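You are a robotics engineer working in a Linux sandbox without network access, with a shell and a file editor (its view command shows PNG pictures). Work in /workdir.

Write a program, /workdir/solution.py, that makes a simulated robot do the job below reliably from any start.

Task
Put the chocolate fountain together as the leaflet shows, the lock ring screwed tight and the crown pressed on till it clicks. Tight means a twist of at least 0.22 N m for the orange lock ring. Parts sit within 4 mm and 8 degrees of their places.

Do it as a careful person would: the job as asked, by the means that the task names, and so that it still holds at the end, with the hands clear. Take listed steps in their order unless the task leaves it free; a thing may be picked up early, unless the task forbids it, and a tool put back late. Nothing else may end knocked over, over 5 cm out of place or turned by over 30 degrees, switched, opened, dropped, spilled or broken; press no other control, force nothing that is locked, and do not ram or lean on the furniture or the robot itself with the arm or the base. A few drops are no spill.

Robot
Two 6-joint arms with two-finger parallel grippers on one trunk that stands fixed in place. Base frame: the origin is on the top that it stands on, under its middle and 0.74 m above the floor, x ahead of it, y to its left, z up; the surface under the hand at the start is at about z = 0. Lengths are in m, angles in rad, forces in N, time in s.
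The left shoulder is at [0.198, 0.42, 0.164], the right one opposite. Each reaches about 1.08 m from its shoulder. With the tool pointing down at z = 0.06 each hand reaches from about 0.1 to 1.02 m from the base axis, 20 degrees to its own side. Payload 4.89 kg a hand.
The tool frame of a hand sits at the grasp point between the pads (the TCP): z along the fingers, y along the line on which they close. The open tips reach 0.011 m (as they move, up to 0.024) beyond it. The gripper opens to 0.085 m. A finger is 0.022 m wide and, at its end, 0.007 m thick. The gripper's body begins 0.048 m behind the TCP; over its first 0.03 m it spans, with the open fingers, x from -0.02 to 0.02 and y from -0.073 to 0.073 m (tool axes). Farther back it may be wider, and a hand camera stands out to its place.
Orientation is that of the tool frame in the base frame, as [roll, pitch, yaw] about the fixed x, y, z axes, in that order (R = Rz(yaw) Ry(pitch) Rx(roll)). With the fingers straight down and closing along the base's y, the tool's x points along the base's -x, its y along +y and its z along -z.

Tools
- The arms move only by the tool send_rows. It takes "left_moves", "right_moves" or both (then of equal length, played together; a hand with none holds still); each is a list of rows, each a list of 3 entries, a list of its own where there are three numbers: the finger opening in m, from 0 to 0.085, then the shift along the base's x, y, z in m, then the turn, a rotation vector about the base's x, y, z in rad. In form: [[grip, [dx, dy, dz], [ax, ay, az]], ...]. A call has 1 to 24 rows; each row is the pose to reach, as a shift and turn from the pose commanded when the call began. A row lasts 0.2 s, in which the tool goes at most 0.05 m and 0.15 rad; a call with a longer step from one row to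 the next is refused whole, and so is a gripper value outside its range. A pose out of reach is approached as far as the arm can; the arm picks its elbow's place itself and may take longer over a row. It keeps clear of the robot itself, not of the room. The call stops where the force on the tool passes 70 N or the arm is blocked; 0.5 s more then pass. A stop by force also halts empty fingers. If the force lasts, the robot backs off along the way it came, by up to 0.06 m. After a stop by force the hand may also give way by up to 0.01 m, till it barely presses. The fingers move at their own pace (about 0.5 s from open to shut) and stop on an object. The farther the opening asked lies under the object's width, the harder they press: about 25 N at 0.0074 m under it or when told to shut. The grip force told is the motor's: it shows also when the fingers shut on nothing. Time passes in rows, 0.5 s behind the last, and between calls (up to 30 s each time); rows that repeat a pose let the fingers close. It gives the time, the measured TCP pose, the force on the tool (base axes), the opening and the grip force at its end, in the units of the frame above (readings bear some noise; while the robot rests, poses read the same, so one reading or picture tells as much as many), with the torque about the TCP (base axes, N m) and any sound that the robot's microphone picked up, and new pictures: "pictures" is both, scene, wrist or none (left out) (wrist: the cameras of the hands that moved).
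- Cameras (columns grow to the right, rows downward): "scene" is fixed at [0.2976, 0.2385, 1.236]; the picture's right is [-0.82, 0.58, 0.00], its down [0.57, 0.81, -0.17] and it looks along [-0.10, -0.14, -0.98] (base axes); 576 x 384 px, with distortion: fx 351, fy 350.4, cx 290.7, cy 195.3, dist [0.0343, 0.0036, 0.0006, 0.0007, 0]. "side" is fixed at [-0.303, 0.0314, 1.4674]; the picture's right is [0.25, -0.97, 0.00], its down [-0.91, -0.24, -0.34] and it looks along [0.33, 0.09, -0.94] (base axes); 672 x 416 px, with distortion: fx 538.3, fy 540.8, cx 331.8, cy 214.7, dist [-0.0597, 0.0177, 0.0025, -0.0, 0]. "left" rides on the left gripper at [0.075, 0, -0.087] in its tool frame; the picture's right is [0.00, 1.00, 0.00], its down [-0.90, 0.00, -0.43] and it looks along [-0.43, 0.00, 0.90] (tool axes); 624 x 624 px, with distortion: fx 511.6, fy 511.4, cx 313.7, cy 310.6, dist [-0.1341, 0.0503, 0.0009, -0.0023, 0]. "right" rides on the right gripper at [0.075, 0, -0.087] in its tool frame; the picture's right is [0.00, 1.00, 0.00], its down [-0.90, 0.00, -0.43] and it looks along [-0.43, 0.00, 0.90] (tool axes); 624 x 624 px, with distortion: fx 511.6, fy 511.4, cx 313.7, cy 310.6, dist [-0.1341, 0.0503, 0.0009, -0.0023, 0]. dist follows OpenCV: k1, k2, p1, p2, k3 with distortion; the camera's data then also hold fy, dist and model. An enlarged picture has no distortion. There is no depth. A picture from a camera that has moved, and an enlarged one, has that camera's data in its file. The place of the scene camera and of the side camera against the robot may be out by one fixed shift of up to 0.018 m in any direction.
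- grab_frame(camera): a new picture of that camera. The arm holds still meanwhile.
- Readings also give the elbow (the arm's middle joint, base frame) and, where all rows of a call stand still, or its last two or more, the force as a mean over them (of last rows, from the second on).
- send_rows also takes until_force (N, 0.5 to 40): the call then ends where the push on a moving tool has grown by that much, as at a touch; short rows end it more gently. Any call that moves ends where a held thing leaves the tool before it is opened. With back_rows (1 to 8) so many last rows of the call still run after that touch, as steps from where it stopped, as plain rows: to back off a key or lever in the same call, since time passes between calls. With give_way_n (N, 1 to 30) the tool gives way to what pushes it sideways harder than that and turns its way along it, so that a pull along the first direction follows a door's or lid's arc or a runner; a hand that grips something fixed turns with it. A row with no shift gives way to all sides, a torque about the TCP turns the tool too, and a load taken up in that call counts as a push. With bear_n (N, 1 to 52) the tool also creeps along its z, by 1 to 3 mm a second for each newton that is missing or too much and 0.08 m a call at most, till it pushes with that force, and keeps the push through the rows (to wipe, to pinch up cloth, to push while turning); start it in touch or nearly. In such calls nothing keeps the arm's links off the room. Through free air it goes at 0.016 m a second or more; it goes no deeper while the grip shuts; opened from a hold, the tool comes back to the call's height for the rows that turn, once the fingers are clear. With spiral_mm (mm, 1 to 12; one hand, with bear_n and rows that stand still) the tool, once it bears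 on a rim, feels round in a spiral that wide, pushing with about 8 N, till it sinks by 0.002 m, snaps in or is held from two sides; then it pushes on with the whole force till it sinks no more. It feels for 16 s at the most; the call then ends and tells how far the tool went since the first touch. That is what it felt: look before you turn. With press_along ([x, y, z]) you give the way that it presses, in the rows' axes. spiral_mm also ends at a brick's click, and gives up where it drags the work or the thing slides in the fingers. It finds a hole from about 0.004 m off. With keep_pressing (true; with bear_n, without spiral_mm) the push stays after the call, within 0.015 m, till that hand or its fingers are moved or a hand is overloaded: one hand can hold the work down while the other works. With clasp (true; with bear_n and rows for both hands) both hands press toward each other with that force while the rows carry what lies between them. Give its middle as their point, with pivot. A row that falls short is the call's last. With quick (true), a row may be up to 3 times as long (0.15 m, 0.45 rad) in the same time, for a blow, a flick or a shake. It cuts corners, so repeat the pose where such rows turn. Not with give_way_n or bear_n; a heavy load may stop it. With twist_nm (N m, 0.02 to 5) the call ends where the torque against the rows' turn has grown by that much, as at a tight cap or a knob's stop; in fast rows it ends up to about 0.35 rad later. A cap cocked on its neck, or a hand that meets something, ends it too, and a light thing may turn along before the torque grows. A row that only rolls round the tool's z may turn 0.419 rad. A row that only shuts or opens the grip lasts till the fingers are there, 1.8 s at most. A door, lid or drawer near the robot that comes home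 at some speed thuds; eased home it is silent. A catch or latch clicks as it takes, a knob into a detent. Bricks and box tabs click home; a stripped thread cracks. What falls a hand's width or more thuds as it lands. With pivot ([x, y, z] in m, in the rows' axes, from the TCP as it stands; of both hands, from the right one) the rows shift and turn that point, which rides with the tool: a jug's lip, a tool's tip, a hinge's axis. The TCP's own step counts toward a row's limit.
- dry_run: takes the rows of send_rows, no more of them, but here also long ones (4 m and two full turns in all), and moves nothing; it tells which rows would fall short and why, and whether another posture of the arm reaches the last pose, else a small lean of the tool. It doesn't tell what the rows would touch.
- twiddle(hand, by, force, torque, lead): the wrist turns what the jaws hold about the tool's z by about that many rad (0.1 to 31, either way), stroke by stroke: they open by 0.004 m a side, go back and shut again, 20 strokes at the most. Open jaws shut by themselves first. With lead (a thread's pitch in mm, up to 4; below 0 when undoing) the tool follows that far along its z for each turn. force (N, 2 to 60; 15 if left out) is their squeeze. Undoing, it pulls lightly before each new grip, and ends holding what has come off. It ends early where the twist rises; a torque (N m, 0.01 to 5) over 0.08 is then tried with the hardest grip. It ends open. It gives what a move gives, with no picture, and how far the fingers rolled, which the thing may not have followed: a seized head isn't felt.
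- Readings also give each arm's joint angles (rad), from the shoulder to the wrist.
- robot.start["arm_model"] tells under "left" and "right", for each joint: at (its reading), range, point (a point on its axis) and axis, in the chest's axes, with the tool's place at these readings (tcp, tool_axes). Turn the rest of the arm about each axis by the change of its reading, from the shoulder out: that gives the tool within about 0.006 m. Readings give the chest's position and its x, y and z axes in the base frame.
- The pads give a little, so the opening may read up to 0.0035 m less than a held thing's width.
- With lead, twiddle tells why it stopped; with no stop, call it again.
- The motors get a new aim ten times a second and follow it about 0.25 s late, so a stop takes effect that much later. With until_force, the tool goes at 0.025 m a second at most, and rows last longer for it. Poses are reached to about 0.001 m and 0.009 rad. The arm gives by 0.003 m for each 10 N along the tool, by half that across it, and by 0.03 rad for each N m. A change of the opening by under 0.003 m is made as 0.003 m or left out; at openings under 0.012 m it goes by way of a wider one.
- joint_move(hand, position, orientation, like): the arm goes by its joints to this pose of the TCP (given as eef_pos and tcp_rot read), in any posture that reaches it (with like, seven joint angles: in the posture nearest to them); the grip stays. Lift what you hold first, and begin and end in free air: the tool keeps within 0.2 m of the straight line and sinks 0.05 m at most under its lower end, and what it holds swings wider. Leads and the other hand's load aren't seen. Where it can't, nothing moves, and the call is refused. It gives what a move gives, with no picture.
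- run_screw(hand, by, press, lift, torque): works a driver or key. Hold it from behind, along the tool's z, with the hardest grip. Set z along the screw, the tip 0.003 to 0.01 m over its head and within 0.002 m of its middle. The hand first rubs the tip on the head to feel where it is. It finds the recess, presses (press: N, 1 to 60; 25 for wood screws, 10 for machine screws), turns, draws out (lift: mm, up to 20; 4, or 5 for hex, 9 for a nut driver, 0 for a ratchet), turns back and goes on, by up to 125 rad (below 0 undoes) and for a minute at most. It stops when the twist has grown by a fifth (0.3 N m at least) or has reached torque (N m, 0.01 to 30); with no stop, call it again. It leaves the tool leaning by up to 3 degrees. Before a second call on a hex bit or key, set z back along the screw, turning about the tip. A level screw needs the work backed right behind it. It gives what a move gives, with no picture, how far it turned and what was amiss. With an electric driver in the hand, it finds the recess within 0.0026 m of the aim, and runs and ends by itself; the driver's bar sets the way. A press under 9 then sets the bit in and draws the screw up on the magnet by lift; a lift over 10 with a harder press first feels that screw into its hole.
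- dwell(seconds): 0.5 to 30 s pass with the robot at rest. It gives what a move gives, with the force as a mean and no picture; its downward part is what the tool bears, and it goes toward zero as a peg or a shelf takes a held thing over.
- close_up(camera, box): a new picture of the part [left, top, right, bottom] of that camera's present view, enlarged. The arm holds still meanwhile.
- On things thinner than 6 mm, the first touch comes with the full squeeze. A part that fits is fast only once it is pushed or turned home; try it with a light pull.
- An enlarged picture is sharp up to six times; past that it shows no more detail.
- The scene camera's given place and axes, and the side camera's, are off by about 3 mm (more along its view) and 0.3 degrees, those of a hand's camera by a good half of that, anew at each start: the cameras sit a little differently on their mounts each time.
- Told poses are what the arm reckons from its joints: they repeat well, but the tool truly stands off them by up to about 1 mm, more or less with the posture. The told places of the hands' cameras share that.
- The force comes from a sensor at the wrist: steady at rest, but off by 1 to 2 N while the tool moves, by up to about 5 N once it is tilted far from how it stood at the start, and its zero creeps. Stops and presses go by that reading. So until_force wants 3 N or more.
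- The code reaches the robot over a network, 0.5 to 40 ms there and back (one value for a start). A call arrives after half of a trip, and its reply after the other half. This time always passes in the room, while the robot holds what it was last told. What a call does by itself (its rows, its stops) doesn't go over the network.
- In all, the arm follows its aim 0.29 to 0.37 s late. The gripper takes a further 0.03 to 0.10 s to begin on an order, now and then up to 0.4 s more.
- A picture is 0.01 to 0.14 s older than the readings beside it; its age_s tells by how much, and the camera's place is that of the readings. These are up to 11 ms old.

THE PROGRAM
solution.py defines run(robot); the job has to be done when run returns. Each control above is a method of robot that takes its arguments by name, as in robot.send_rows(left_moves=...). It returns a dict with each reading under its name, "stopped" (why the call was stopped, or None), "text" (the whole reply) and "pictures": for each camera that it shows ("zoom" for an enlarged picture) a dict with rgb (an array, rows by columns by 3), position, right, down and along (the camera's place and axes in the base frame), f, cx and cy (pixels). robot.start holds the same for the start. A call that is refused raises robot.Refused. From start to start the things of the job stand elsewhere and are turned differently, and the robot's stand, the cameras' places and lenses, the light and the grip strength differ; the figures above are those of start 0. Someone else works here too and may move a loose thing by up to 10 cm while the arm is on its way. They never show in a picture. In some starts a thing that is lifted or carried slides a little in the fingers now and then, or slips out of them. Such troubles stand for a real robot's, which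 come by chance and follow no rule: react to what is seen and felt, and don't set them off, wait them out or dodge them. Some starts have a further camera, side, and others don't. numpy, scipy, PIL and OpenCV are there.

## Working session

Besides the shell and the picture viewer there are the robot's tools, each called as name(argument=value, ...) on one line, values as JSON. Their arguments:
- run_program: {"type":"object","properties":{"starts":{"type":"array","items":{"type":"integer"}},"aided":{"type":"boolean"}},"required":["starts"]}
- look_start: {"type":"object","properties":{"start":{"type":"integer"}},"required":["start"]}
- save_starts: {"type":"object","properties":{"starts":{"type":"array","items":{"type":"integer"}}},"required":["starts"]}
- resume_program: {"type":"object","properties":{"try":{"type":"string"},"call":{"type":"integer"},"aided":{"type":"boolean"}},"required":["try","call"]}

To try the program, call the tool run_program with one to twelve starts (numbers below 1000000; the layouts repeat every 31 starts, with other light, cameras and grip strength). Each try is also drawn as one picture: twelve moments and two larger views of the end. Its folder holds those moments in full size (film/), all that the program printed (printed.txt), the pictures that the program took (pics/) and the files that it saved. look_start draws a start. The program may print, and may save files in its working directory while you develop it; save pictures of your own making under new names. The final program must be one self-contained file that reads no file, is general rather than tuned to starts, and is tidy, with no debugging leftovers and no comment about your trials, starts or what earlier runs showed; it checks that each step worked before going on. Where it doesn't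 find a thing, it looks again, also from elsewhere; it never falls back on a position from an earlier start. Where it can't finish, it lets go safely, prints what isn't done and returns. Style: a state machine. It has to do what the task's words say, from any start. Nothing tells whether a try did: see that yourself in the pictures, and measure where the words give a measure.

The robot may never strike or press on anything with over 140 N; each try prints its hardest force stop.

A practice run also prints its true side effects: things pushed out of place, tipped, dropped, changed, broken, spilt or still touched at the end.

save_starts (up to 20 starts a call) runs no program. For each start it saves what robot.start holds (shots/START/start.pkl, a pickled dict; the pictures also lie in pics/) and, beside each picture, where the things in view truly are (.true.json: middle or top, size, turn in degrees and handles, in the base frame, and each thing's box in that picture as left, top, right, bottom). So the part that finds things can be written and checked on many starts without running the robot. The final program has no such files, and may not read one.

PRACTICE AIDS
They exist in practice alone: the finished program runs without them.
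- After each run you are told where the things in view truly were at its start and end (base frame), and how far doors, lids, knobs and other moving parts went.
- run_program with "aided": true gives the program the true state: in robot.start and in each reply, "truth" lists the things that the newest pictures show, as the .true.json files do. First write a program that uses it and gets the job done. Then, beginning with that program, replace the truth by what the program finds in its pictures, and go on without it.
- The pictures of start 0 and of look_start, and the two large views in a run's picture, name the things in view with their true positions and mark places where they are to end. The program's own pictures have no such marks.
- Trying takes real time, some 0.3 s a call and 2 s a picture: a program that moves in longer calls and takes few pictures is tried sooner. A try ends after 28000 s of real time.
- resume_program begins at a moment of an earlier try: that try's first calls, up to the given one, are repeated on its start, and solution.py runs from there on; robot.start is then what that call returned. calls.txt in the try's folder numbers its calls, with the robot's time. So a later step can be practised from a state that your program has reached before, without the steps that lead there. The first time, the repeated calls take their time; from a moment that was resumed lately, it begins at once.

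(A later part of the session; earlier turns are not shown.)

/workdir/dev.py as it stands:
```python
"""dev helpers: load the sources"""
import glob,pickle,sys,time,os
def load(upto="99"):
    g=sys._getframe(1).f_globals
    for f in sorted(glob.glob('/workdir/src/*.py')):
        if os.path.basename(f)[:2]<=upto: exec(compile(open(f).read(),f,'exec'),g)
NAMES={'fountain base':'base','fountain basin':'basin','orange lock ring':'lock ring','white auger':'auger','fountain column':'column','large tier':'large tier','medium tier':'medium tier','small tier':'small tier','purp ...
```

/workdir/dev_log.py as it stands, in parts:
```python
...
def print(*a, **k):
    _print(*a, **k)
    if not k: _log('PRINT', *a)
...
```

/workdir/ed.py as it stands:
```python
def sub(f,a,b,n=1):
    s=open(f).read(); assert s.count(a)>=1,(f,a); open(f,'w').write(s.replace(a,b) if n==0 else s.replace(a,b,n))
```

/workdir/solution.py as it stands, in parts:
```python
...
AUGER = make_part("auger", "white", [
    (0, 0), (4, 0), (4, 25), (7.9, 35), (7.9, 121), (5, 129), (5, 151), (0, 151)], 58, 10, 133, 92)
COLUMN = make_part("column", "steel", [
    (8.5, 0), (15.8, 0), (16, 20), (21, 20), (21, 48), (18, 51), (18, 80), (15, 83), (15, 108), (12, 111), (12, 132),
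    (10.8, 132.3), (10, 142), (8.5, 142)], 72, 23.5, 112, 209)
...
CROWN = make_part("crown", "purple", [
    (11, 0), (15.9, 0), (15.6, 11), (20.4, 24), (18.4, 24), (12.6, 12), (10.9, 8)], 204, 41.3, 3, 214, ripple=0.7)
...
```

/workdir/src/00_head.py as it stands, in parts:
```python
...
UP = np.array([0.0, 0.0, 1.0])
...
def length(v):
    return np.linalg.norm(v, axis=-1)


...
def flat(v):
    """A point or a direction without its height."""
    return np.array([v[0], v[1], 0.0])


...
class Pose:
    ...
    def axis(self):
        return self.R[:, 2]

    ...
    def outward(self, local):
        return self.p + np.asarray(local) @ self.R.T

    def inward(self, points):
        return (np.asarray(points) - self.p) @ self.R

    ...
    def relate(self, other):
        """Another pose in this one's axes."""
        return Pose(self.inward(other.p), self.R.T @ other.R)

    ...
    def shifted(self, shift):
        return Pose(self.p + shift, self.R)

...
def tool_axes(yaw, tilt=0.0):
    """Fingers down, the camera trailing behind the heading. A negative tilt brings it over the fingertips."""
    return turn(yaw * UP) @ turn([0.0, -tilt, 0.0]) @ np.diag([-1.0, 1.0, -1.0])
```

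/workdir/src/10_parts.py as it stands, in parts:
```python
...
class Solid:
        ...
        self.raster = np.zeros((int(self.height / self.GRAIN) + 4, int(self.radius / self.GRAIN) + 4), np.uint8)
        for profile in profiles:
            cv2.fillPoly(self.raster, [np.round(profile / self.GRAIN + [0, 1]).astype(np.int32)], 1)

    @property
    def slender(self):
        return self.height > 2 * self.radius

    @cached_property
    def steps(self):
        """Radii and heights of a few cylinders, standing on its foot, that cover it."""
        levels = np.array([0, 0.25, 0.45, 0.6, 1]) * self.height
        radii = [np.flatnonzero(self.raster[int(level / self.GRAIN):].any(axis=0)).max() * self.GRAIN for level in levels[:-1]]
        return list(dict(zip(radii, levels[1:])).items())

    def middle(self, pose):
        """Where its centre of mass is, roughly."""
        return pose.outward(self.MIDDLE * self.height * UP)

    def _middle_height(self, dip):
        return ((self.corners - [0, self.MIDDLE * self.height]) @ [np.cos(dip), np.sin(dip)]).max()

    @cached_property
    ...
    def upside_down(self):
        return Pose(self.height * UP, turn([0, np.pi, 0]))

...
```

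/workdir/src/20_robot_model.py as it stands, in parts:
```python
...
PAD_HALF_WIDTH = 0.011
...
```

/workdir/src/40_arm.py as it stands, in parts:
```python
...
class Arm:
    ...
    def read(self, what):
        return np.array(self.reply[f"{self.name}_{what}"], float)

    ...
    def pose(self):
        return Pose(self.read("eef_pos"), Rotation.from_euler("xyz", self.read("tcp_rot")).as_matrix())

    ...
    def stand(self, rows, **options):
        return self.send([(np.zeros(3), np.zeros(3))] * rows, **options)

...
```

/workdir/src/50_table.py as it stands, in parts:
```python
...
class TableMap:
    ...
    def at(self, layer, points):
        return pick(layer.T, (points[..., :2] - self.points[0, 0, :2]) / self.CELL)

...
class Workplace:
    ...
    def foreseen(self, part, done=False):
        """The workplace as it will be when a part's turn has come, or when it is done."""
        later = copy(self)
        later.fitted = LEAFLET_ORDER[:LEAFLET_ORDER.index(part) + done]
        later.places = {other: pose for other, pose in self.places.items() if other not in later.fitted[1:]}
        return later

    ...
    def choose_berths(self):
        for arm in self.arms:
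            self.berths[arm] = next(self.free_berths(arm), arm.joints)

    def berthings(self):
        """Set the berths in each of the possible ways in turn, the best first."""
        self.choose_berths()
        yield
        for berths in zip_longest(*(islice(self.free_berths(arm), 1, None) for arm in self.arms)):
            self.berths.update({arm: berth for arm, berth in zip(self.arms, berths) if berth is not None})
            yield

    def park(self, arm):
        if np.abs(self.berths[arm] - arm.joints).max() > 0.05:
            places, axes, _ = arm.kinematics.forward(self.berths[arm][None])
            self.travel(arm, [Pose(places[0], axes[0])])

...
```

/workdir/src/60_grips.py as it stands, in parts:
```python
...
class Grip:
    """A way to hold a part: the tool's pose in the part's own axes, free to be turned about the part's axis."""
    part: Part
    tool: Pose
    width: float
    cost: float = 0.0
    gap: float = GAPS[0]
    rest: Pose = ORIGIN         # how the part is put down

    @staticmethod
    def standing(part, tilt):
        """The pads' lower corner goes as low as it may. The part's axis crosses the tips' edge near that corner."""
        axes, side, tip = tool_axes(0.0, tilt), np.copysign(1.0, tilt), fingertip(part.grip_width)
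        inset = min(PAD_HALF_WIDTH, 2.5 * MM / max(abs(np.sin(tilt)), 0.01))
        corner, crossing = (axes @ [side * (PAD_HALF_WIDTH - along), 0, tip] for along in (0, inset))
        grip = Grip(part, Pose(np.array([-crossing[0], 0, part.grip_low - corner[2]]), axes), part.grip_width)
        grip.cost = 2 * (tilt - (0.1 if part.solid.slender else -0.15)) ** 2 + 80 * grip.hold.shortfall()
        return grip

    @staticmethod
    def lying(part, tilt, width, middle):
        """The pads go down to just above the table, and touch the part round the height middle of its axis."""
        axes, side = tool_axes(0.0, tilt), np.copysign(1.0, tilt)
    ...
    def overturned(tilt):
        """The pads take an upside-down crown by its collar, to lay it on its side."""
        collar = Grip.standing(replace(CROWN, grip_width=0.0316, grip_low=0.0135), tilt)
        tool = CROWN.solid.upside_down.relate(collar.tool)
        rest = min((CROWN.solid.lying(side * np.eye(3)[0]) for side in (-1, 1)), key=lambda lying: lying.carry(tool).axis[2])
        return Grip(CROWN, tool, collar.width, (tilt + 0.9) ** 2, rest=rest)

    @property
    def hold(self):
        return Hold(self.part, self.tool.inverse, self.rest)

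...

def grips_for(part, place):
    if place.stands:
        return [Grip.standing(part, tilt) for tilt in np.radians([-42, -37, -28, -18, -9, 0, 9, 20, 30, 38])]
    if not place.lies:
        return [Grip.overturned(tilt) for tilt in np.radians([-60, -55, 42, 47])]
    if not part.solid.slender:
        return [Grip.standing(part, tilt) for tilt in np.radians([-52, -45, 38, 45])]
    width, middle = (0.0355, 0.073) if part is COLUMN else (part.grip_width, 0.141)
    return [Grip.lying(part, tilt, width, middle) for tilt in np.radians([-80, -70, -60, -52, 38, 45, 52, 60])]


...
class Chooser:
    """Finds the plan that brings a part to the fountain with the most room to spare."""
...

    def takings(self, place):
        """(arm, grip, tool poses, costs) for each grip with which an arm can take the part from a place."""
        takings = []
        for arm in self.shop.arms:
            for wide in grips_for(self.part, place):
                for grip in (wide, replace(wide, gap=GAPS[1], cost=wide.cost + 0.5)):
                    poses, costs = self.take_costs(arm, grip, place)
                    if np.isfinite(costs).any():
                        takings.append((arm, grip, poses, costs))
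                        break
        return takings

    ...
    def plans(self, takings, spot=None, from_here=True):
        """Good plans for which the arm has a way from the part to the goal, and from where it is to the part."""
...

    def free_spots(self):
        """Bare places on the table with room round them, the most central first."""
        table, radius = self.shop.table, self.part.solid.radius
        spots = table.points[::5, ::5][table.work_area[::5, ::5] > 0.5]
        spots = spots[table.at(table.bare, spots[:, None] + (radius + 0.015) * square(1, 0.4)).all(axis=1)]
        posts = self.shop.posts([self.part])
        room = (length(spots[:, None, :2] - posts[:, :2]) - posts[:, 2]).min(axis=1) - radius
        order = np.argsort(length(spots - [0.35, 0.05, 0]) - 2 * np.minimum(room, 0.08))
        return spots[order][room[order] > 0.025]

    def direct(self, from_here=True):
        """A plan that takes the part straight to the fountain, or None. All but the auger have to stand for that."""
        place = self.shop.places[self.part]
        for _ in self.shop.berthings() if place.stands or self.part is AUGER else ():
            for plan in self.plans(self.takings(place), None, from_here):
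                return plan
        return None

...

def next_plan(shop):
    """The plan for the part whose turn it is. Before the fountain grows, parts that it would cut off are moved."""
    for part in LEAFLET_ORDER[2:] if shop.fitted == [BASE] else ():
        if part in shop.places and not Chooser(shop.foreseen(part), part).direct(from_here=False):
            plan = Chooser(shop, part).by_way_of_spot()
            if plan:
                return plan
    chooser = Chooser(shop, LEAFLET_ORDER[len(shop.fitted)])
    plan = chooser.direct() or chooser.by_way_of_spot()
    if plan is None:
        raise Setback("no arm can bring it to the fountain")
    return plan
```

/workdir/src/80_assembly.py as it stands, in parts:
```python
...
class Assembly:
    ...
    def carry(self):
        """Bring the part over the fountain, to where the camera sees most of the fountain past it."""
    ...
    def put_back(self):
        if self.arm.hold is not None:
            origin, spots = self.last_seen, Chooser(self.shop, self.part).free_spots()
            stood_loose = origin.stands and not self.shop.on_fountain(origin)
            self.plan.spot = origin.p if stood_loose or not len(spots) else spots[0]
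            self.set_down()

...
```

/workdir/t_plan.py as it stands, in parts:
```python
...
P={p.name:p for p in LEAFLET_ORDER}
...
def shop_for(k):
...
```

```bash
cd /workdir; cat t_c.py; cat t_plan.py; cat dev_log.py; cat dev_drop.py; ls runs | tail -30
```

```text
from t_plan import *
def tilt(R): 
    z=R[:,2];y=R[:,1];h=np.cross(y,UP);return np.degrees(np.arctan2(z@h,-z[2])).round()
for k in map(int,sys.argv[1:]):
  for part,rest in ((CROWN,CROWN.solid.upside_down),(CROWN,CROWN.tumbles[k%16]),(RING,RING.tumbles[k%8]),(AUGER,AUGER.solid.lying(circle(7)[k%7]))):
    w=shop_for(k)
    for a in w.arms+w.arms[:1]: w.choose_berths();w.park(a)
    w=w.foreseen(part);w.places[part]=rest.shifted(flat(w.places[part].p)-[.1*(part is AUGER),0,0]);line=f'{k} {part.name}';t0=time.time()
    for step in range(5):
        try: plan=next_plan(w)
        except Setback: line+=' NONE';break
        line+=f' | {plan.arm.name[0]} {tilt(plan.tool.R)}>{tilt(plan.put.R)} {plan.spot if plan.spot is None else plan.spot[:2].round(2)}'
        if plan.spot is None: break
        w.places[part]=plan.put.carry(plan.grip.hold.pose)
    print(line,f'{time.time()-t0:.0f}s',flush=True)
"""plans for every part of every layout, from the truth; argv: [m<seed>] layouts  (m: the target is moved 4-10 cm before it is taken)"""
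from dev import *;load('60')
import fake
from multiprocessing import Pool
P={p.name:p for p in LEAFLET_ORDER}
A=pickle.load(open('allT.pkl','rb'))
def shop_for(k):
    T=A[k];f=fake.Fake(k,Kinematics);w=Workplace(f);w.table.bare[:]=True
    for n,t in T.items():
        if n in NAMES:
            p=P[NAMES[n]];c=np.array([*t['centre'][:2],0])
            w.places[p]=Pose(c+t['foot_top_z'][0]*UP) if not t['tilt'] else p.solid.lying(np.array([.44,-.9,0])).shifted(c)
    if k==17:w.places[RING]=Pose(np.array([.129,.564,0]))
    l=T['leaflet'];R=turn(np.radians(l['yaw']+90)*UP);w.leaflet=Pose(np.array([*l['centre'][:2],0])-R@[.0965,0,0],R)
    for n in ('drying block','milk pan','leaflet'):
        if n not in T: continue
        t=T[n];q=Pose(np.array([*t['centre'][:2],0]),turn(np.radians(t['yaw'])*UP)).inward(w.table.points)
        w.table.bare&=~((abs(q[...,0])<t['size'][0]/2)&(abs(q[...,1])<t['size'][1]/2))
    w.bounds=np.array([[-1,-.75],[.78,.84]])
    return w
def displace(w,part,rng):
    if part is AUGER or w.places[part].p[2]>0.003 or w.places[part].lean>1: return
    for _ in range(100):
        a=rng.uniform(0,6.3);p=w.places[part].p+rng.uniform(.04,.1)*np.array([np.cos(a),np.sin(a),0]);r=part.solid.radius
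        posts=np.vstack([w.posts([part]),[[.06,.42,.08,0],[.06,-.42,.08,0],[0,0,.06,0]]])
        if (length(posts[:,:2]-p[:2])-posts[:,2]).min()>r+.015 and p[0]>0 and -.55<p[1]<.7 and w.table.at(w.table.bare,p+(r+.015)*circle(12)).all():
            w.places[part]=Pose(p);return
def one(job):
    k,seed=job
    w=shop_for(k);line=f'{k:2d}';t0=time.time();rng=np.random.default_rng([k,seed or 0]);moved=set()
    for a in w.arms+w.arms[:1]: w.choose_berths();w.park(a)
    while len(w.fitted)<9:
        turn_of=LEAFLET_ORDER[len(w.fitted)]
        if os.environ.get('PUT') and turn_of not in moved and turn_of.name[:3]==os.environ['PUT'].split()[0]: w.places[turn_of]=Pose(np.array([*map(float,os.environ['PUT'].split()[1:]),0]));moved.add(turn_of)
        if seed and turn_of not in moved: displace(w,turn_of,rng);moved.add(turn_of)
        try: plan=next_plan(w)
        except Setback as e: line+=f' | {turn_of.name[:3]} NONE {w.places[turn_of].p[:2].round(3)}';w.places.pop(turn_of);w.fitted.append(turn_of);continue
        part=plan.grip.part;c=Chooser(w,part)
        a=plan.arm;a.calibrated=True;w.park(w.other(a));a.set_grip(plan.grip.opening);w.travel(a,[plan.tool.raised(HOVER)])
        cost=c.take_costs(a,plan.grip,w.places[part])[1].min();a.move([plan.tool.shifted(c.lift(w.places[part])[-1])]);del w.places[part];a.hold=plan.grip.hold
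        poses,costs=c.put_costs(a,a.hold,plan.spot);o=np.argsort(costs);up=HOVER if plan.spot is not None else part.mouth+.02-poses[0].carry(a.hold.pose).p[2]
        a.set_grip(plan.grip.width);w.travel(a,[poses[i].raised(up) for i in o if costs[i]<9]);a.hold=None
        tilt=np.degrees(np.arctan2(plan.grip.tool.axis[0],-plan.grip.tool.axis[2]))
        b=np.degrees(w.berths[w.other(a)][0])
        line+=f' | {part.name[:3]} {a.name[0]}{tilt:+3.0f}'+(f' {cost:.1f}/{costs.min():.1f}' if cost+costs.min()>.9 else '')+(f' b{b:.0f}' if abs(b+50)>1 else '')+('' if plan.spot is None else f' via {plan.spot[:2].round(2)}')
        if plan.spot is None: w.fitted.append(part)
        else: w.places[part]=Pose(plan.spot)
    if not seed or 'NONE' in line or 'via' in line or os.environ.get('V'): print(line,f'{time.time()-t0:.0f}s',seed or '',flush=True)
def safe(job):
    try: one(job)
    except Exception as e:
        import traceback;print(job,'EXC',traceback.format_exc()[-400:])
if __name__=='__main__':
    seeds=[int(a[1:]) for a in sys.argv[1:] if a[0]=='m'] or [None]
    Pool(2).map(safe,[(k,s) for s in seeds for k in [int(a) for a in sys.argv[1:] if a[0]!='m'] or range(31)],1)


# ======== dev hooks
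import time as _time, pickle as _pickle, traceback as _tb
np.set_printoptions(suppress=True)
_LOG = open('log.txt', 'w')
def _log(*a): print(*a, file=_LOG, flush=True)
_print = print
def print(*a, **k):
    _print(*a, **k)
    if not k: _log('PRINT', *a)
_NAMES={'fountain base':'base','fountain basin':'basin','orange lock ring':'lock ring','white auger':'auger','fountain column':'column','large tier':'large tier','medium tier':'medium tier','small tier':'small tier','purple crown':'crown'}
class Logged:
    def __init__(s, robot):
        s._r = robot; s.start = robot.start; s.Refused = robot.Refused; s.n = 0; s.truth = {}; s.t = 0
    def __getattr__(s, name):
        f = getattr(s._r, name)
        def call(**kw):
            o = f(**kw); s.n += 1; s.t = o.get('time', s.t)
            h = kw.get('hand') or ('left' if 'left_moves' in kw else 'right')
            rows = kw.get(h + '_moves')
            odd = {k: v for k, v in o.items() if k not in ('text', 'pictures', 'truth', 'time', 'stopped') and not k.startswith(('left_', 'right_', 'chest', 'stopped')) and 'joints allow' not in k and 'hardest press' not in k}
            opts = {k: v for k, v in kw.items() if not k.endswith('_moves')}
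            line = f"  {s.n} t={o.get('time')} {'' if rows else name} {h[0]}{len(rows) if rows else ''} {[round(rows[-1][0]*1000), [round(x*1000,1) for x in rows[-1][1]]] if rows else ''} {opts or ''}"
            if h + '_eef_pos' in o:
                line += f" -> {[round(x*1000,1) for x in o[h+'_eef_pos']]} {o[h+'_tcp_rot']} F{o[h+'_ft_force']} M{o[h+'_moment']} w{o[h+'_grip_width']} g{o[h+'_grip_force']}"
            _log(line.replace(', ', ','), str(o.get('stopped') or '')[:110], odd or '')
            if any('lean' in k or 'ram' in k for k in odd): _print('!!', s.n, odd)
            if any('reach' in k or 'short' in k or 'lean' in k for k in odd): _log('   !!', s.n, odd, o.get(h + '_joint angles'))
            if o.get('truth') and o.get('pictures'): s.truth = {_NAMES.get(t['name'], t['name']): t for t in o['truth']}
            return o
        return call
_R = [None]; _FITS = []
def _wrap_state(name):
    f = getattr(Assembly, name)
    def g(self):
        c0 = _time.process_time()
        extra = ''
        if name == 'approach': extra = f"{self.plan.arm.name} tilt {np.degrees(np.arctan2(self.plan.grip.tool.axis[0], -self.plan.grip.tool.axis[2])):.0f} gap {self.plan.grip.gap} at {self.plan.tool.p.round(3)} spot {self.plan.spot}"
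        _log(f'== {name} {self.part.name} t={_R[0].t} call={_R[0].n} cpu={c0:.0f}', extra)
        return f(self)
    g.__name__ = name
    setattr(Assembly, name, g)
for _n in 'survey choose approach reach grasp set_down carry align insert tighten press inspect recover finish give_up search loosen'.split():
    if hasattr(Assembly, _n): _wrap_state(_n)
def _logfit(who, self, solid, colour, m, ref):
    name = next((p.name for p in LEAFLET_ORDER if p.solid is solid), 'fountain')
    mid = m.pose.outward(solid.height / 2 * UP); t = _R[0].truth.get('base' if name == 'fountain' else name)
    err = '' if t is None else f"true_err {(((m.pose.p if name == 'fountain' else mid) - np.array(t['centre']) * [1, 1, name != 'fountain']) * 1000).round(1)} tilt {t['tilt']}"
    _log(f"   fit#{len(_FITS)} {who} {name} e={m.edges:.2f} c={m.colour:.2f} d={m.doubt * 1000:.2f} p={(m.pose.p * 1000).round(1)} moved={((m.pose.p - ref.p) * 1000).round(1)} lean={np.degrees(m.pose.lean):.1f}", err)
    _FITS.append(dict(who=who, name=name, profiles=solid.profiles, colour=colour, pose=(m.pose.p, m.pose.R), first=(ref.p, ref.R), camera=(self.camera.p, self.camera.R),
        lens=dict(f=self.lens.focal[0], fy=self.lens.focal[1], cx=self.lens.centre[0], cy=self.lens.centre[1], dist=self.lens.distortion),
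        jpg=cv2.imencode('.jpg', self.rgb, [cv2.IMWRITE_JPEG_QUALITY, 97])[1], clear=np.packbits(self.clear), truth=t, call=_R[0].n))
    return m
_lr = View.locate_resting
def _lr2(self, part, pose):
    import sys
    m = _lr(self, part, pose)
    if 'collect' in (sys._getframe(1).f_code.co_name, sys._getframe(2).f_code.co_name): return m
    return _logfit('locate_resting', self, part.solid, part.colour, m, pose)
View.locate_resting = _lr2
_mh = measure_hold
def measure_hold(arm): return _logfit('measure_hold', arm.view(arm.unshaded()), arm.hold.part.solid, arm.hold.part.colour, _mh(arm), arm.held_pose)
_mf = measure_fitted
def measure_fitted(shop, view, part):
    ref = shop.places[BASE].raised(part.seat); return _logfit('measure_fitted', view, part.solid, part.colour, _mf(shop, view, part), ref)
_mfo = match_fountain
def match_fountain(shop, view, parts, shifts):
    ref = shop.places[BASE]; f = stacked(parts); return _logfit('match_fountain', view, f.solid, f.colour, _mfo(shop, view, parts, shifts), ref)
_run_search = Search.run
def _run_search2(self, *a, **k):
    try: _run_search(self, *a, **k)
    finally: _log('   places', {p.name: (q.p * 1000).round().astype(int).tolist() for p, q in self.shop.places.items()}, 'leaflet', self.shop.leaflet and (self.shop.leaflet.p.round(2), self.shop.leaflet.R[:2, 0].round(2)), 'bounds', self.shop.bounds.round(2).tolist())
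Search.run = _run_search2
_cal = calibrate
def calibrate(shop, arm):
    m0 = arm.mount; _cal(shop, arm); d = m0.relate(arm.mount)
    _log('   calibrated', arm.name, (d.p * 1000).round(2), (rotvec_of(d.R) * 1000).round(1), (arm.mount.p * 1000).round(1), 'base', (shop.places[BASE].p * 1000).round(1))
_run = run
def run(robot):
    _R[0] = Logged(robot)
    try: _run(_R[0])
    except Exception: _log(_tb.format_exc()); raise
    finally:
        _log(f'== end t={_R[0].t} calls={_R[0].n} cpu={_time.process_time():.0f}'); _pickle.dump(_FITS, open('fits.pkl', 'wb'))

def run(robot):
    """take parts and let them fall; print how they lie"""
    R = _R[0] = Logged(robot); job = Assembly(R); shop = job.shop
    rng = np.random.default_rng(int(robot.start['pictures']['left']['rgb'].sum()))
    job.survey()
    for part in (AUGER, RING, CROWN):
        try:
            job.part = part; job.plan = Chooser(shop, part).direct(); job.take_over(job.plan.arm); job.approach(); job.reach()
            arm = job.arm; p0 = shop.places.pop(part).p; arm.set_grip(0); h = rng.uniform(0.03, 0.15); side = rng.normal(size=2) * h * 0.05
            arm.move([arm.pose.raised(h)], 0.5)
            arm.grip = job.plan.grip.opening; arm.send([(np.array([*(side * k / 3), 0.02 * k]), np.zeros(3)) for k in (1, 2, 3)])
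            arm.move([arm.pose.raised(0.2 - h)]); arm.stand(4)
            shop.look_from_best([(-arm.way_to(t), arm, t) for t in [arm.gazing(flat(p0), 0.45, y, 0.2) for y in YAWS] if np.isfinite(arm.way_to(t))])
            t = R.truth.get(part.name); _print(part.name, f'h={h:.2f}', t and (np.round((np.array(t['centre']) - flat(p0)) * 1000), t['tilt']), 'call', R.n)
        except Setback as e: _print(part.name, e)
020_start127
020_start132
020_start134
020_start135
020_start140
020_start141
020_start148
020_start151
020_start154
020_start26
020_start29
021_start15
022_start124
022_start135
022_start140
022_start141
022_start151
022_start154
022_start163
022_start166
022_start171
022_start172
022_start185
022_start26
023_start1
023_start2
023_start3
023_start4
023_start5
023_start6
```

```bash
cd /workdir; cat > /tmp/e1.py <<'EOF'
from ed import sub
f='src/60_grips.py'
sub(f,'''    @staticmethod
    def lying(part, tilt, width, middle):
        """The pads go down to just above the table, and touch the part round the height middle of its axis."""
        axes, side = tool_axes(0.0, tilt), np.copysign(1.0, tilt)
''','''    @staticmethod
    def lying(part, tilt):
        """The pads go down to just above the table, and touch the part round the height middle of its axis."""
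        width, middle = {COLUMN: (0.0355, 0.073), AUGER: (0.01, 0.141)}.get(part, (part.grip_width, 0.7 * part.solid.height))
        axes, side = tool_axes(0.0, tilt), np.copysign(1.0, tilt)
''')
sub(f,'''        tool = CROWN.solid.upside_down.relate(collar.tool)
        rest = min((CROWN.solid.lying(side * np.eye(3)[0]) for side in (-1, 1)), key=lambda lying: lying.carry(tool).axis[2])
        return Grip(CROWN, tool, collar.width, (tilt + 0.9) ** 2, rest=rest)
''','''        return Grip(CROWN, CROWN.solid.upside_down.relate(collar.tool), collar.width, (tilt + 0.9) ** 2).laying()

    def laying(self):
        """The same grip, for putting the part down on its side."""
        rests = [self.part.solid.lying(side * np.eye(3)[0]) for side in (-1, 1)]
        return replace(self, rest=min(rests, key=lambda rest: rest.carry(self.tool).axis[2]))
''')
sub(f,'''def grips_for(part, place):
    if place.stands:''','''def grips_for(part, place):
    """The grips that lead on from a place: an overturned crown is laid on its side, all else is held upright."""
    if place.stands:''')
sub(f,'''    width, middle = (0.0355, 0.073) if part is COLUMN else (part.grip_width, 0.141)
    return [Grip.lying(part, tilt, width, middle) for tilt in np.radians([-80, -70, -60, -52, 38, 45, 52, 60])]
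''','''    return [Grip.lying(part, tilt) for tilt in np.radians([-80, -70, -60, -52, 38, 45, 52, 60])]
''')
sub(f,'''    def takings(self, place):
        """(arm, grip, tool poses, costs) for each grip with which an arm can take the part from a place."""
        takings = []
        for arm in self.shop.arms:
            for wide in grips_for(self.part, place):
''','''    def takings(self, place, grips=None):
        """(arm, grip, tool poses, costs) for each grip with which an arm can take the part from a place."""
        takings = []
        for arm in self.shop.arms:
            for wide in grips or grips_for(self.part, place):
''')
sub(f,'''    def free_spots(self):
        """Bare places on the table with room round them, the most central first."""
        table, radius = self.shop.table, self.part.solid.radius
''','''    def free_spots(self, radius):
        """Bare places on the table with more than this radius of room, the most central first."""
        table = self.shop.table
''')
s=open(f).read()
i=s.index('    def direct(self');j=s.index('def next_plan')
s=s[:i]+'''    def ready(self, place):
        """Can the part go to the fountain from a place as it rests there? All but the auger have to stand."""
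        return place.stands or self.part is AUGER

    def direct(self, from_here=True):
        """A plan that takes the part straight to the fountain, or None."""
        place = self.shop.places[self.part]
        for _ in self.shop.berthings() if self.ready(place) else ():
            for plan in self.plans(self.takings(place), None, from_here):
                return plan
        return None

    def goes_on_from(self, place):
        """Can the part be brought to the fountain from a place, or at least be stood up if it lies there?"""
        return any(self.plans(self.takings(place), None if self.ready(place) else flat(place.p), from_here=False))

    def to_spot(self, grips, radius):
        """A plan that takes the part with one of the grips to a spot from where it can go on at its turn, or None."""
        later = Chooser(self.shop.foreseen(self.part), self.part)
        for _ in self.shop.berthings():
            takings = self.takings(self.shop.places[self.part], grips)
            for spot in self.free_spots(radius)[:20] if takings else ():
                for plan in islice(self.plans(takings, spot), 1):
                    if later.goes_on_from(plan.put.carry(plan.grip.hold.pose)):
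                        return plan
        return None

    def by_way_of_spot(self):
        """A plan that stands the part on a better spot, or else shifts it there as it lies; or None."""
        part, place = self.part, self.shop.places[self.part]
        plan = None if part is AUGER else self.to_spot(grips_for(part, place), part.solid.radius)
        if plan is None and place.lies:
            grips = [Grip.lying(part, tilt).laying() for tilt in np.radians([-110, -90, -70, 70, 90, 110])]
            plan = self.to_spot(grips, max(part.solid.radius, part.solid.height / 2))
        return plan


'''+s[j:]
open(f,'w').write(s)
sub('src/80_assembly.py','Chooser(self.shop, self.part).free_spots()','Chooser(self.shop, self.part).free_spots(self.part.solid.radius)')
EOF
python3 /tmp/e1.py; export OMP_NUM_THREADS=1; (timeout 560 python3 t_c.py 0 1 2 3 4 5 6 7 > /tmp/c1.txt 2>&1 &); timeout 560 python3 t_c.py 8 9 10 11 12 13 14 15 > /tmp/c2.txt 2>&1; sleep 15; cat /tmp/c1.txt /tmp/c2.txt
```

```text
0 crown | l -60.0>41.0 [0.35 0.  ] | r 34.0>-45.0 [0.35 0.05] | l -9.0>-9.0 None 5s
0 crown | l 34.0>-45.0 [0.35 0.05] | l -9.0>-9.0 None 3s
0 lock ring | l 45.0>-45.0 [0.35 0.05] | l -0.0>0.0 None 4s
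0 auger | l 10.0>-80.0 None 1s
1 crown | l 42.0>-59.0 [0.4 0. ] | r 34.0>-45.0 [0.4 0. ] | r -0.0>0.0 None 4s
1 crown | l -31.0>-31.0 [0.4 0. ] | l 34.0>-45.0 [0.4 0. ] | r -0.0>0.0 None 5s
1 lock ring | l 45.0>-45.0 [0.4  0.05] | r -9.0>-9.0 None 3s
1 auger | r -45.0>45.0 None 1s
2 crown | l -60.0>41.0 [0.45 0.  ] | r 34.0>-45.0 [0.45 0.  ] | r -9.0>-9.0 None 4s
2 crown | l -41.0>38.0 [0.45 0.  ] | r -9.0>-9.0 None 3s
2 lock ring | l 45.0>-45.0 [0.45 0.  ] | r -9.0>-9.0 None 3s
2 auger NONE 3s
3 crown | r -60.0>41.0 [0.35 0.15] | l 27.0>-52.0 [0.35 0.15] | r -9.0>-9.0 None 4s
3 crown | r 34.0>-45.0 [0.35 0.15] | r -9.0>-9.0 None 3s
3 lock ring | l 45.0>-45.0 [0.35 0.15] | l -9.0>-9.0 None 3s
3 auger NONE 3s
4 crown | l -60.0>41.0 [ 0.4 -0.1] | r 34.0>-45.0 [ 0.45 -0.05] | r -9.0>-9.0 None 4s
4 crown | l -41.0>38.0 [ 0.45 -0.05] | r -9.0>-9.0 None 3s
4 lock ring | r 0.0>0.0 [ 0.4 -0.1] | l 45.0>-45.0 [ 0.45 -0.05] | r -9.0>-9.0 None 26s
4 auger NONE 3s
5 crown | l -60.0>41.0 [0.4 0. ] | r 34.0>-45.0 [0.4  0.05] | r -9.0>-9.0 None 6s
5 crown | l 34.0>-45.0 [0.4  0.05] | r -9.0>-9.0 None 3s
5 lock ring | l 38.0>-52.0 [0.35 0.05] | l -9.0>-9.0 None 3s
5 auger NONE 3s
6 crown | l -60.0>41.0 [0.35 0.  ] | r 34.0>-45.0 [0.35 0.  ] | r -9.0>-9.0 None 4s
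6 crown | l 34.0>-45.0 [0.35 0.  ] | r -9.0>-9.0 None 3s
6 lock ring | r 0.0>0.0 [ 0.4  -0.05] | r -45.0>45.0 [0.4 0. ] | r -9.0>-9.0 None 9s
6 auger | l 10.0>-80.0 None 0s
7 crown | l -60.0>41.0 [0.45 0.05] | l 34.0>-45.0 [0.4 0.1] | r -9.0>-9.0 None 4s
7 crown | r 27.0>-52.0 [0.4 0.1] | r -9.0>-9.0 None 3s
7 lock ring | l -20.0>-20.0 [0.35 0.15] | l 45.0>-45.0 [0.3  0.15] | r -9.0>-9.0 None 5s
7 auger | l 10.0>-80.0 None 1s
8 crown | l -60.0>41.0 [0.3 0. ] | r 34.0>-45.0 [0.35 0.05] | r -9.0>-9.0 None 6s
8 crown | r 34.0>-45.0 [0.35 0.05] | r -9.0>-9.0 None 3s
8 lock ring | l -52.0>38.0 [0.3 0.1] | l -9.0>-9.0 None 3s
8 auger | r -20.0>-20.0 [0.15 0.1 ] | r -30.0>60.0 None 4s
9 crown | l -60.0>41.0 [ 0.35 -0.05] | l 34.0>-45.0 [ 0.35 -0.05] | l -9.0>-9.0 None 4s
9 crown | r 9.0>9.0 [ 0.35 -0.05] | r 34.0>-45.0 [ 0.35 -0.05] | l -9.0>-9.0 None 5s
9 lock ring | l -20.0>-20.0 [0.15 0.05] | l 38.0>-52.0 [0.15 0.05] | l -9.0>-9.0 None 5s
9 auger NONE 3s
10 crown | r -60.0>41.0 [0.35 0.05] | r 34.0>-45.0 [0.35 0.05] | r -9.0>-9.0 None 4s
10 crown | r 34.0>-45.0 [0.35 0.05] | r -9.0>-9.0 None 3s
10 lock ring NONE 2s
10 auger NONE 3s
11 crown | l -60.0>41.0 [0.25 0.15] | l 34.0>-45.0 [0.3  0.15] | r -18.0>-18.0 None 5s
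11 crown | l -41.0>38.0 [0.3  0.15] | r -18.0>-18.0 None 3s
11 lock ring | r 20.0>20.0 [0.25 0.15] | l 45.0>-45.0 [0.25 0.15] | l -9.0>-9.0 None 24s
11 auger NONE 3s
12 crown | l -60.0>41.0 [0.5  0.05] | l 34.0>-45.0 [0.45 0.15] | r -9.0>-9.0 None 5s
12 crown | l 34.0>-45.0 [0.45 0.15] | r -9.0>-9.0 None 3s
12 lock ring NONE 2s
12 auger | r -38.0>52.0 None 1s
13 crown | l -60.0>41.0 [ 0.35 -0.05] | r 34.0>-45.0 [ 0.35 -0.05] | l -9.0>-9.0 None 4s
13 crown | l 34.0>-45.0 [ 0.35 -0.05] | l -9.0>-9.0 None 3s
13 lock ring | l 20.0>20.0 [ 0.45 -0.05] | r -45.0>45.0 [ 0.4  -0.05] | r -9.0>-9.0 None 5s
13 auger | l -30.0>60.0 None 0s
14 crown | l -60.0>41.0 [0.35 0.  ] | r 34.0>-45.0 [0.35 0.05] | r -9.0>-9.0 None 5s
14 crown | l 34.0>-45.0 [0.35 0.05] | r -9.0>-9.0 None 3s
14 lock ring | l -20.0>-20.0 [ 0.35 -0.15] | r 45.0>-45.0 [0.4  0.05] | l -9.0>-9.0 None 10s
14 auger | l 20.0>-70.0 None 1s
15 crown | l -60.0>41.0 [0.45 0.05] | r 34.0>-45.0 [0.45 0.05] | r -9.0>-9.0 None 4s
15 crown | r 34.0>-45.0 [0.45 0.05] | r -9.0>-9.0 None 3s
15 lock ring | l -0.0>-0.0 [0.4 0.1] | l 45.0>-45.0 [0.4 0.1] | r -9.0>-9.0 None 5s
15 auger | r 0.0>0.0 [0.5 0.1] | r -30.0>60.0 None 4s
```

```bash
cd /workdir; cat > t_c.py <<'EOF'
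from t_plan import *
def tilt(R): 
    z=R[:,2];y=R[:,1];h=np.cross(y,UP);return np.degrees(np.arctan2(z@h,-z[2])).round()
def one(job):
    k,name,seed=job;part=P[name];rng=np.random.default_rng([k,seed])
    w=shop_for(k)
    for a in w.arms+w.arms[:1]: w.choose_berths();w.park(a)
    w=w.foreseen(part);p0=flat(w.places.pop(part).p);r=part.solid.radius
    for _ in range(500):
        a=rng.uniform(0,6.3);pose=part.solid.lying(np.array([np.cos(a),np.sin(a),0])).shifted(p0+flat(rng.normal(size=3))*(.06 if part.solid.slender else .03))
        pts=pose.outward(np.linspace(0,part.solid.height,8)[:,None]*UP)
        posts=np.vstack([w.posts(),[[.06,.42,.08,0],[.06,-.42,.08,0],[0,0,.06,0]]])
        if (length(posts[:,None,:2]-pts[:,:2])-posts[:,2:3]).min()>r+.002 and w.table.at(w.table.bare,pts).all(): break
    else: return
    w.places[part]=pose;line=f'{k} {seed} {part.name} {part.solid.middle(pose)[:2].round(3)} h{np.degrees(a):.0f}';t0=time.time()
    for step in range(5):
        try: plan=next_plan(w)
        except Setback: line+=' NONE';break
        line+=f' | {plan.arm.name[0]} {tilt(plan.tool.R)}>{tilt(plan.put.R)} {plan.spot if plan.spot is None else plan.spot[:2].round(2)}'
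        if plan.spot is None: break
        w.places[part]=plan.put.carry(plan.grip.hold.pose)
    if 'NONE' in line or os.environ.get('V'): print(line,f'{time.time()-t0:.0f}s',flush=True)
if __name__=='__main__':
    Pool(2).map(one,[(k,sys.argv[1],int(sys.argv[2])) for k in [int(a) for a in sys.argv[3:]] or range(31)],1)
EOF
export OMP_NUM_THREADS=1; for n in auger column "lock ring" crown; do echo $n; timeout 200 python3 t_c.py "$n" 1; done
```

```text
auger
2 1 auger [ 0.465 -0.098] h54 NONE 4s
6 1 auger [ 0.535 -0.054] h276 NONE 3s
8 1 auger [ 0.321 -0.128] h59 NONE 4s
14 1 auger [ 0.37  -0.111] h86 NONE 4s
17 1 auger [ 0.473 -0.208] h273 NONE 3s
28 1 auger [ 0.52  -0.093] h117 NONE 4s
column
10 1 column [0.307 0.499] h55 NONE 2s
24 1 column [0.465 0.104] h144 NONE 4s
lock ring
0 1 lock ring [0.058 0.547] h321 NONE 2s
6 1 lock ring [0.126 0.275] h205 NONE 3s
7 1 lock ring [0.173 0.418] h278 NONE 2s
10 1 lock ring [0.231 0.664] h55 NONE 2s
11 1 lock ring [0.031 0.303] h73 NONE 2s
15 1 lock ring [0.386 0.126] h137 NONE 3s
17 1 lock ring [0.143 0.522] h237 NONE 2s
23 1 lock ring [0.136 0.559] h270 NONE 2s
27 1 lock ring [0.087 0.539] h146 NONE 2s
29 1 lock ring [0.138 0.533] h334 NONE 2s
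crown
1 1 crown [0.115 0.24 ] h120 NONE 20s
19 1 crown [0.174 0.339] h175 NONE 2s
```

```bash
cd /workdir; python3 - <<'EOF'
import re
s=open('t_c.py').read()
s=s.replace("""h{np.degrees(a):.0f}';""","""h{np.degrees(a):.0f} gaps {((length(posts[:,None,:2]-pts[:,:2])-posts[:,2:3]).min(axis=0)[[0,3,7]]-r).round(3)} leaflet {w.leaflet.inward(pts)[[0,3,7],0].round(3)}';""")
open('t_c.py','w').write(s)
EOF
export OMP_NUM_THREADS=1; python3 t_c.py auger 1 2 6 8 14 17 28;python3 t_c.py column 1 10 24; python3 t_c.py "lock ring" 1 0 6 7 10 11 15 17 23 27 29;  python3 t_c.py crown 1 1 19
```

```text
6 1 auger [ 0.535 -0.054] h276 gaps [0.158 0.123 0.051] leaflet [-0.03  -0.017  0.001] NONE 3s
2 1 auger [ 0.465 -0.098] h54 gaps [0.107 0.145 0.153] leaflet [-0.119 -0.072 -0.009] NONE 3s
14 1 auger [ 0.37  -0.111] h86 gaps [0.038 0.046 0.008] leaflet [-0.194 -0.196 -0.199] NONE 3s
8 1 auger [ 0.321 -0.128] h59 gaps [0.074 0.026 0.01 ] leaflet [-0.338 -0.297 -0.244] NONE 3s
17 1 auger [ 0.473 -0.208] h273 gaps [0.09  0.033 0.026] leaflet [-0.172 -0.185 -0.203] NONE 3s
28 1 auger [ 0.52  -0.093] h117 gaps [0.079 0.062 0.016] leaflet [-0.081 -0.104 -0.136] NONE 3s
10 1 column [0.307 0.499] h55 gaps [0.112 0.156 0.224] leaflet [-0.244 -0.207 -0.157] NONE 2s
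24 1 column [0.465 0.104] h144 gaps [0.073 0.042 0.035] leaflet [-0.04  -0.088 -0.154] NONE 3s
0 1 lock ring [0.058 0.547] h321 gaps [0.025 0.021 0.016] leaflet [-0.457 -0.453 -0.447] NONE 2s
6 1 lock ring [0.126 0.275] h205 gaps [0.053 0.053 0.053] leaflet [-0.452 -0.457 -0.463] NONE 3s
7 1 lock ring [0.173 0.418] h278 gaps [0.006 0.006 0.008] leaflet [-0.34  -0.339 -0.338] NONE 2s
10 1 lock ring [0.231 0.664] h55 gaps [0.185 0.191 0.199] leaflet [-0.276 -0.273 -0.268] NONE 1s
11 1 lock ring [0.031 0.303] h73 gaps [0.02  0.014 0.006] leaflet [-0.511 -0.51  -0.508] NONE 2s
15 1 lock ring [0.386 0.126] h137 gaps [0.032 0.029 0.026] leaflet [-0.183 -0.187 -0.192] NONE 2s
17 1 lock ring [0.143 0.522] h237 gaps [0.031 0.025 0.017] leaflet [-0.311 -0.315 -0.321] NONE 2s
23 1 lock ring [0.136 0.559] h270 gaps [0.058 0.052 0.045] leaflet [-0.447 -0.447 -0.447] NONE 2s
27 1 lock ring [0.087 0.539] h146 gaps [0.013 0.015 0.018] leaflet [-0.431 -0.436 -0.442] NONE 1s
29 1 lock ring [0.138 0.533] h334 gaps [0.03  0.031 0.032] leaflet [-0.44  -0.434 -0.427] NONE 1s
19 1 crown [0.174 0.339] h175 gaps [0.049 0.04  0.029] leaflet [-0.381 -0.392 -0.405] NONE 2s
1 1 crown [0.115 0.24 ] h120 gaps [0.074 0.084 0.075] leaflet [-0.432 -0.437 -0.445] NONE 20s
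```

```bash
cd /workdir; cat > /tmp/e1.py <<'EOF'
from ed import sub
f='src/60_grips.py'
sub(f,'''    def lying(part, tilt):
        """The pads go down to just above the table, and touch the part round the height middle of its axis."""
        width, middle = {COLUMN: (0.0355, 0.073), AUGER: (0.01, 0.141)}.get(part, (part.grip_width, 0.7 * part.solid.height))
''','''    def lying(part, tilt, middle):
        """The pads go down to just above the table, and touch the part round the height middle of its axis."""
        width = 2 * part.solid.widest(middle - PAD_HALF_WIDTH, middle + PAD_HALF_WIDTH)
''')
sub(f,'''    return [Grip.lying(part, tilt) for tilt in np.radians([-80, -70, -60, -52, 38, 45, 52, 60])]
''','''    middle = 0.073 if part is COLUMN else 0.141
    return [Grip.lying(part, tilt, middle) for tilt in np.radians([-80, -70, -60, -52, 38, 45, 52, 60])]


def grips_to_shift(part):
    """The grips with which a lying part is laid down elsewhere."""
    middles = part.solid.height * np.array([0.25, 0.5, 0.7] if part.solid.slender else [0.7])
    return [Grip.lying(part, tilt, middle).laying()
            for tilt in np.radians([-110, -90, -70, 70, 90, 110]) for middle in middles]
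''')
sub(f,'''            grips = [Grip.lying(part, tilt).laying() for tilt in np.radians([-110, -90, -70, 70, 90, 110])]
            plan = self.to_spot(grips, max(part.solid.radius, part.solid.height / 2))
''','''            plan = self.to_spot(grips_to_shift(part), max(part.solid.radius, part.solid.height / 2))
''')
f='src/10_parts.py'
sub(f,'''    @cached_property
    def steps(self):
        """Radii and heights of a few cylinders, standing on its foot, that cover it."""
        levels = np.array([0, 0.25, 0.45, 0.6, 1]) * self.height
        radii = [np.flatnonzero(self.raster[int(level / self.GRAIN):].any(axis=0)).max() * self.GRAIN for level in levels[:-1]]
        return list(dict(zip(radii, levels[1:])).items())
''','''    def widest(self, low, high):
        """Its greatest radius between two heights."""
        rows = self.raster[max(int(low / self.GRAIN), 0):int(high / self.GRAIN) + 2]
        return np.flatnonzero(rows.any(axis=0)).max() * self.GRAIN

    @cached_property
    def steps(self):
        """Radii and heights of a few cylinders, standing on its foot, that cover it."""
        levels = np.array([0, 0.25, 0.45, 0.6, 1]) * self.height
        return list({self.widest(low, self.height): high for low, high in zip(levels, levels[1:])}.items())
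''')
EOF
python3 /tmp/e1.py; export OMP_NUM_THREADS=1; V=1 python3 t_c.py auger 1 2 6 8 14 17 28;V=1 python3 t_c.py column 1 10 24; python3 t_c.py auger 2; python3 t_c.py column 2
```

```text
6 1 auger [ 0.535 -0.054] h276 gaps [0.158 0.123 0.051] leaflet [-0.03  -0.017  0.001] NONE 5s
2 1 auger [ 0.465 -0.098] h54 gaps [0.107 0.145 0.153] leaflet [-0.119 -0.072 -0.009] | l -20.0>-20.0 [0.25 0.3 ] | l -30.0>60.0 None 6s
8 1 auger [ 0.321 -0.128] h59 gaps [0.074 0.026 0.01 ] leaflet [-0.338 -0.297 -0.244] | r -20.0>-20.0 [0.15 0.1 ] | l -30.0>60.0 None 4s
14 1 auger [ 0.37  -0.111] h86 gaps [0.038 0.046 0.008] leaflet [-0.194 -0.196 -0.199] | l -20.0>-20.0 [0.15 0.25] | l -30.0>60.0 None 5s
17 1 auger [ 0.473 -0.208] h273 gaps [0.09  0.033 0.026] leaflet [-0.172 -0.185 -0.203] | r 0.0>0.0 [0.15 0.1 ] | l -30.0>60.0 None 3s
28 1 auger [ 0.52  -0.093] h117 gaps [0.079 0.062 0.016] leaflet [-0.081 -0.104 -0.136] | l -20.0>-20.0 [0.15 0.2 ] | r 20.0>-70.0 None 8s
10 1 column [0.307 0.499] h55 gaps [0.112 0.156 0.224] leaflet [-0.244 -0.207 -0.157] NONE 3s
24 1 column [0.465 0.104] h144 gaps [0.073 0.042 0.035] leaflet [-0.04  -0.088 -0.154] | l -15.0>-15.0 [0.4  0.25] | l 15.0>-80.0 [0.4 0.2] | l 9.0>9.0 None 5s
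10 2 column [0.253 0.452] h98 gaps [0.055 0.095 0.111] leaflet [-0.256 -0.261 -0.269] NONE 3s
3 2 column [ 0.017 -0.244] h9 gaps [0.096 0.081 0.09 ] leaflet [-0.64  -0.579 -0.499] NONE 114s
```

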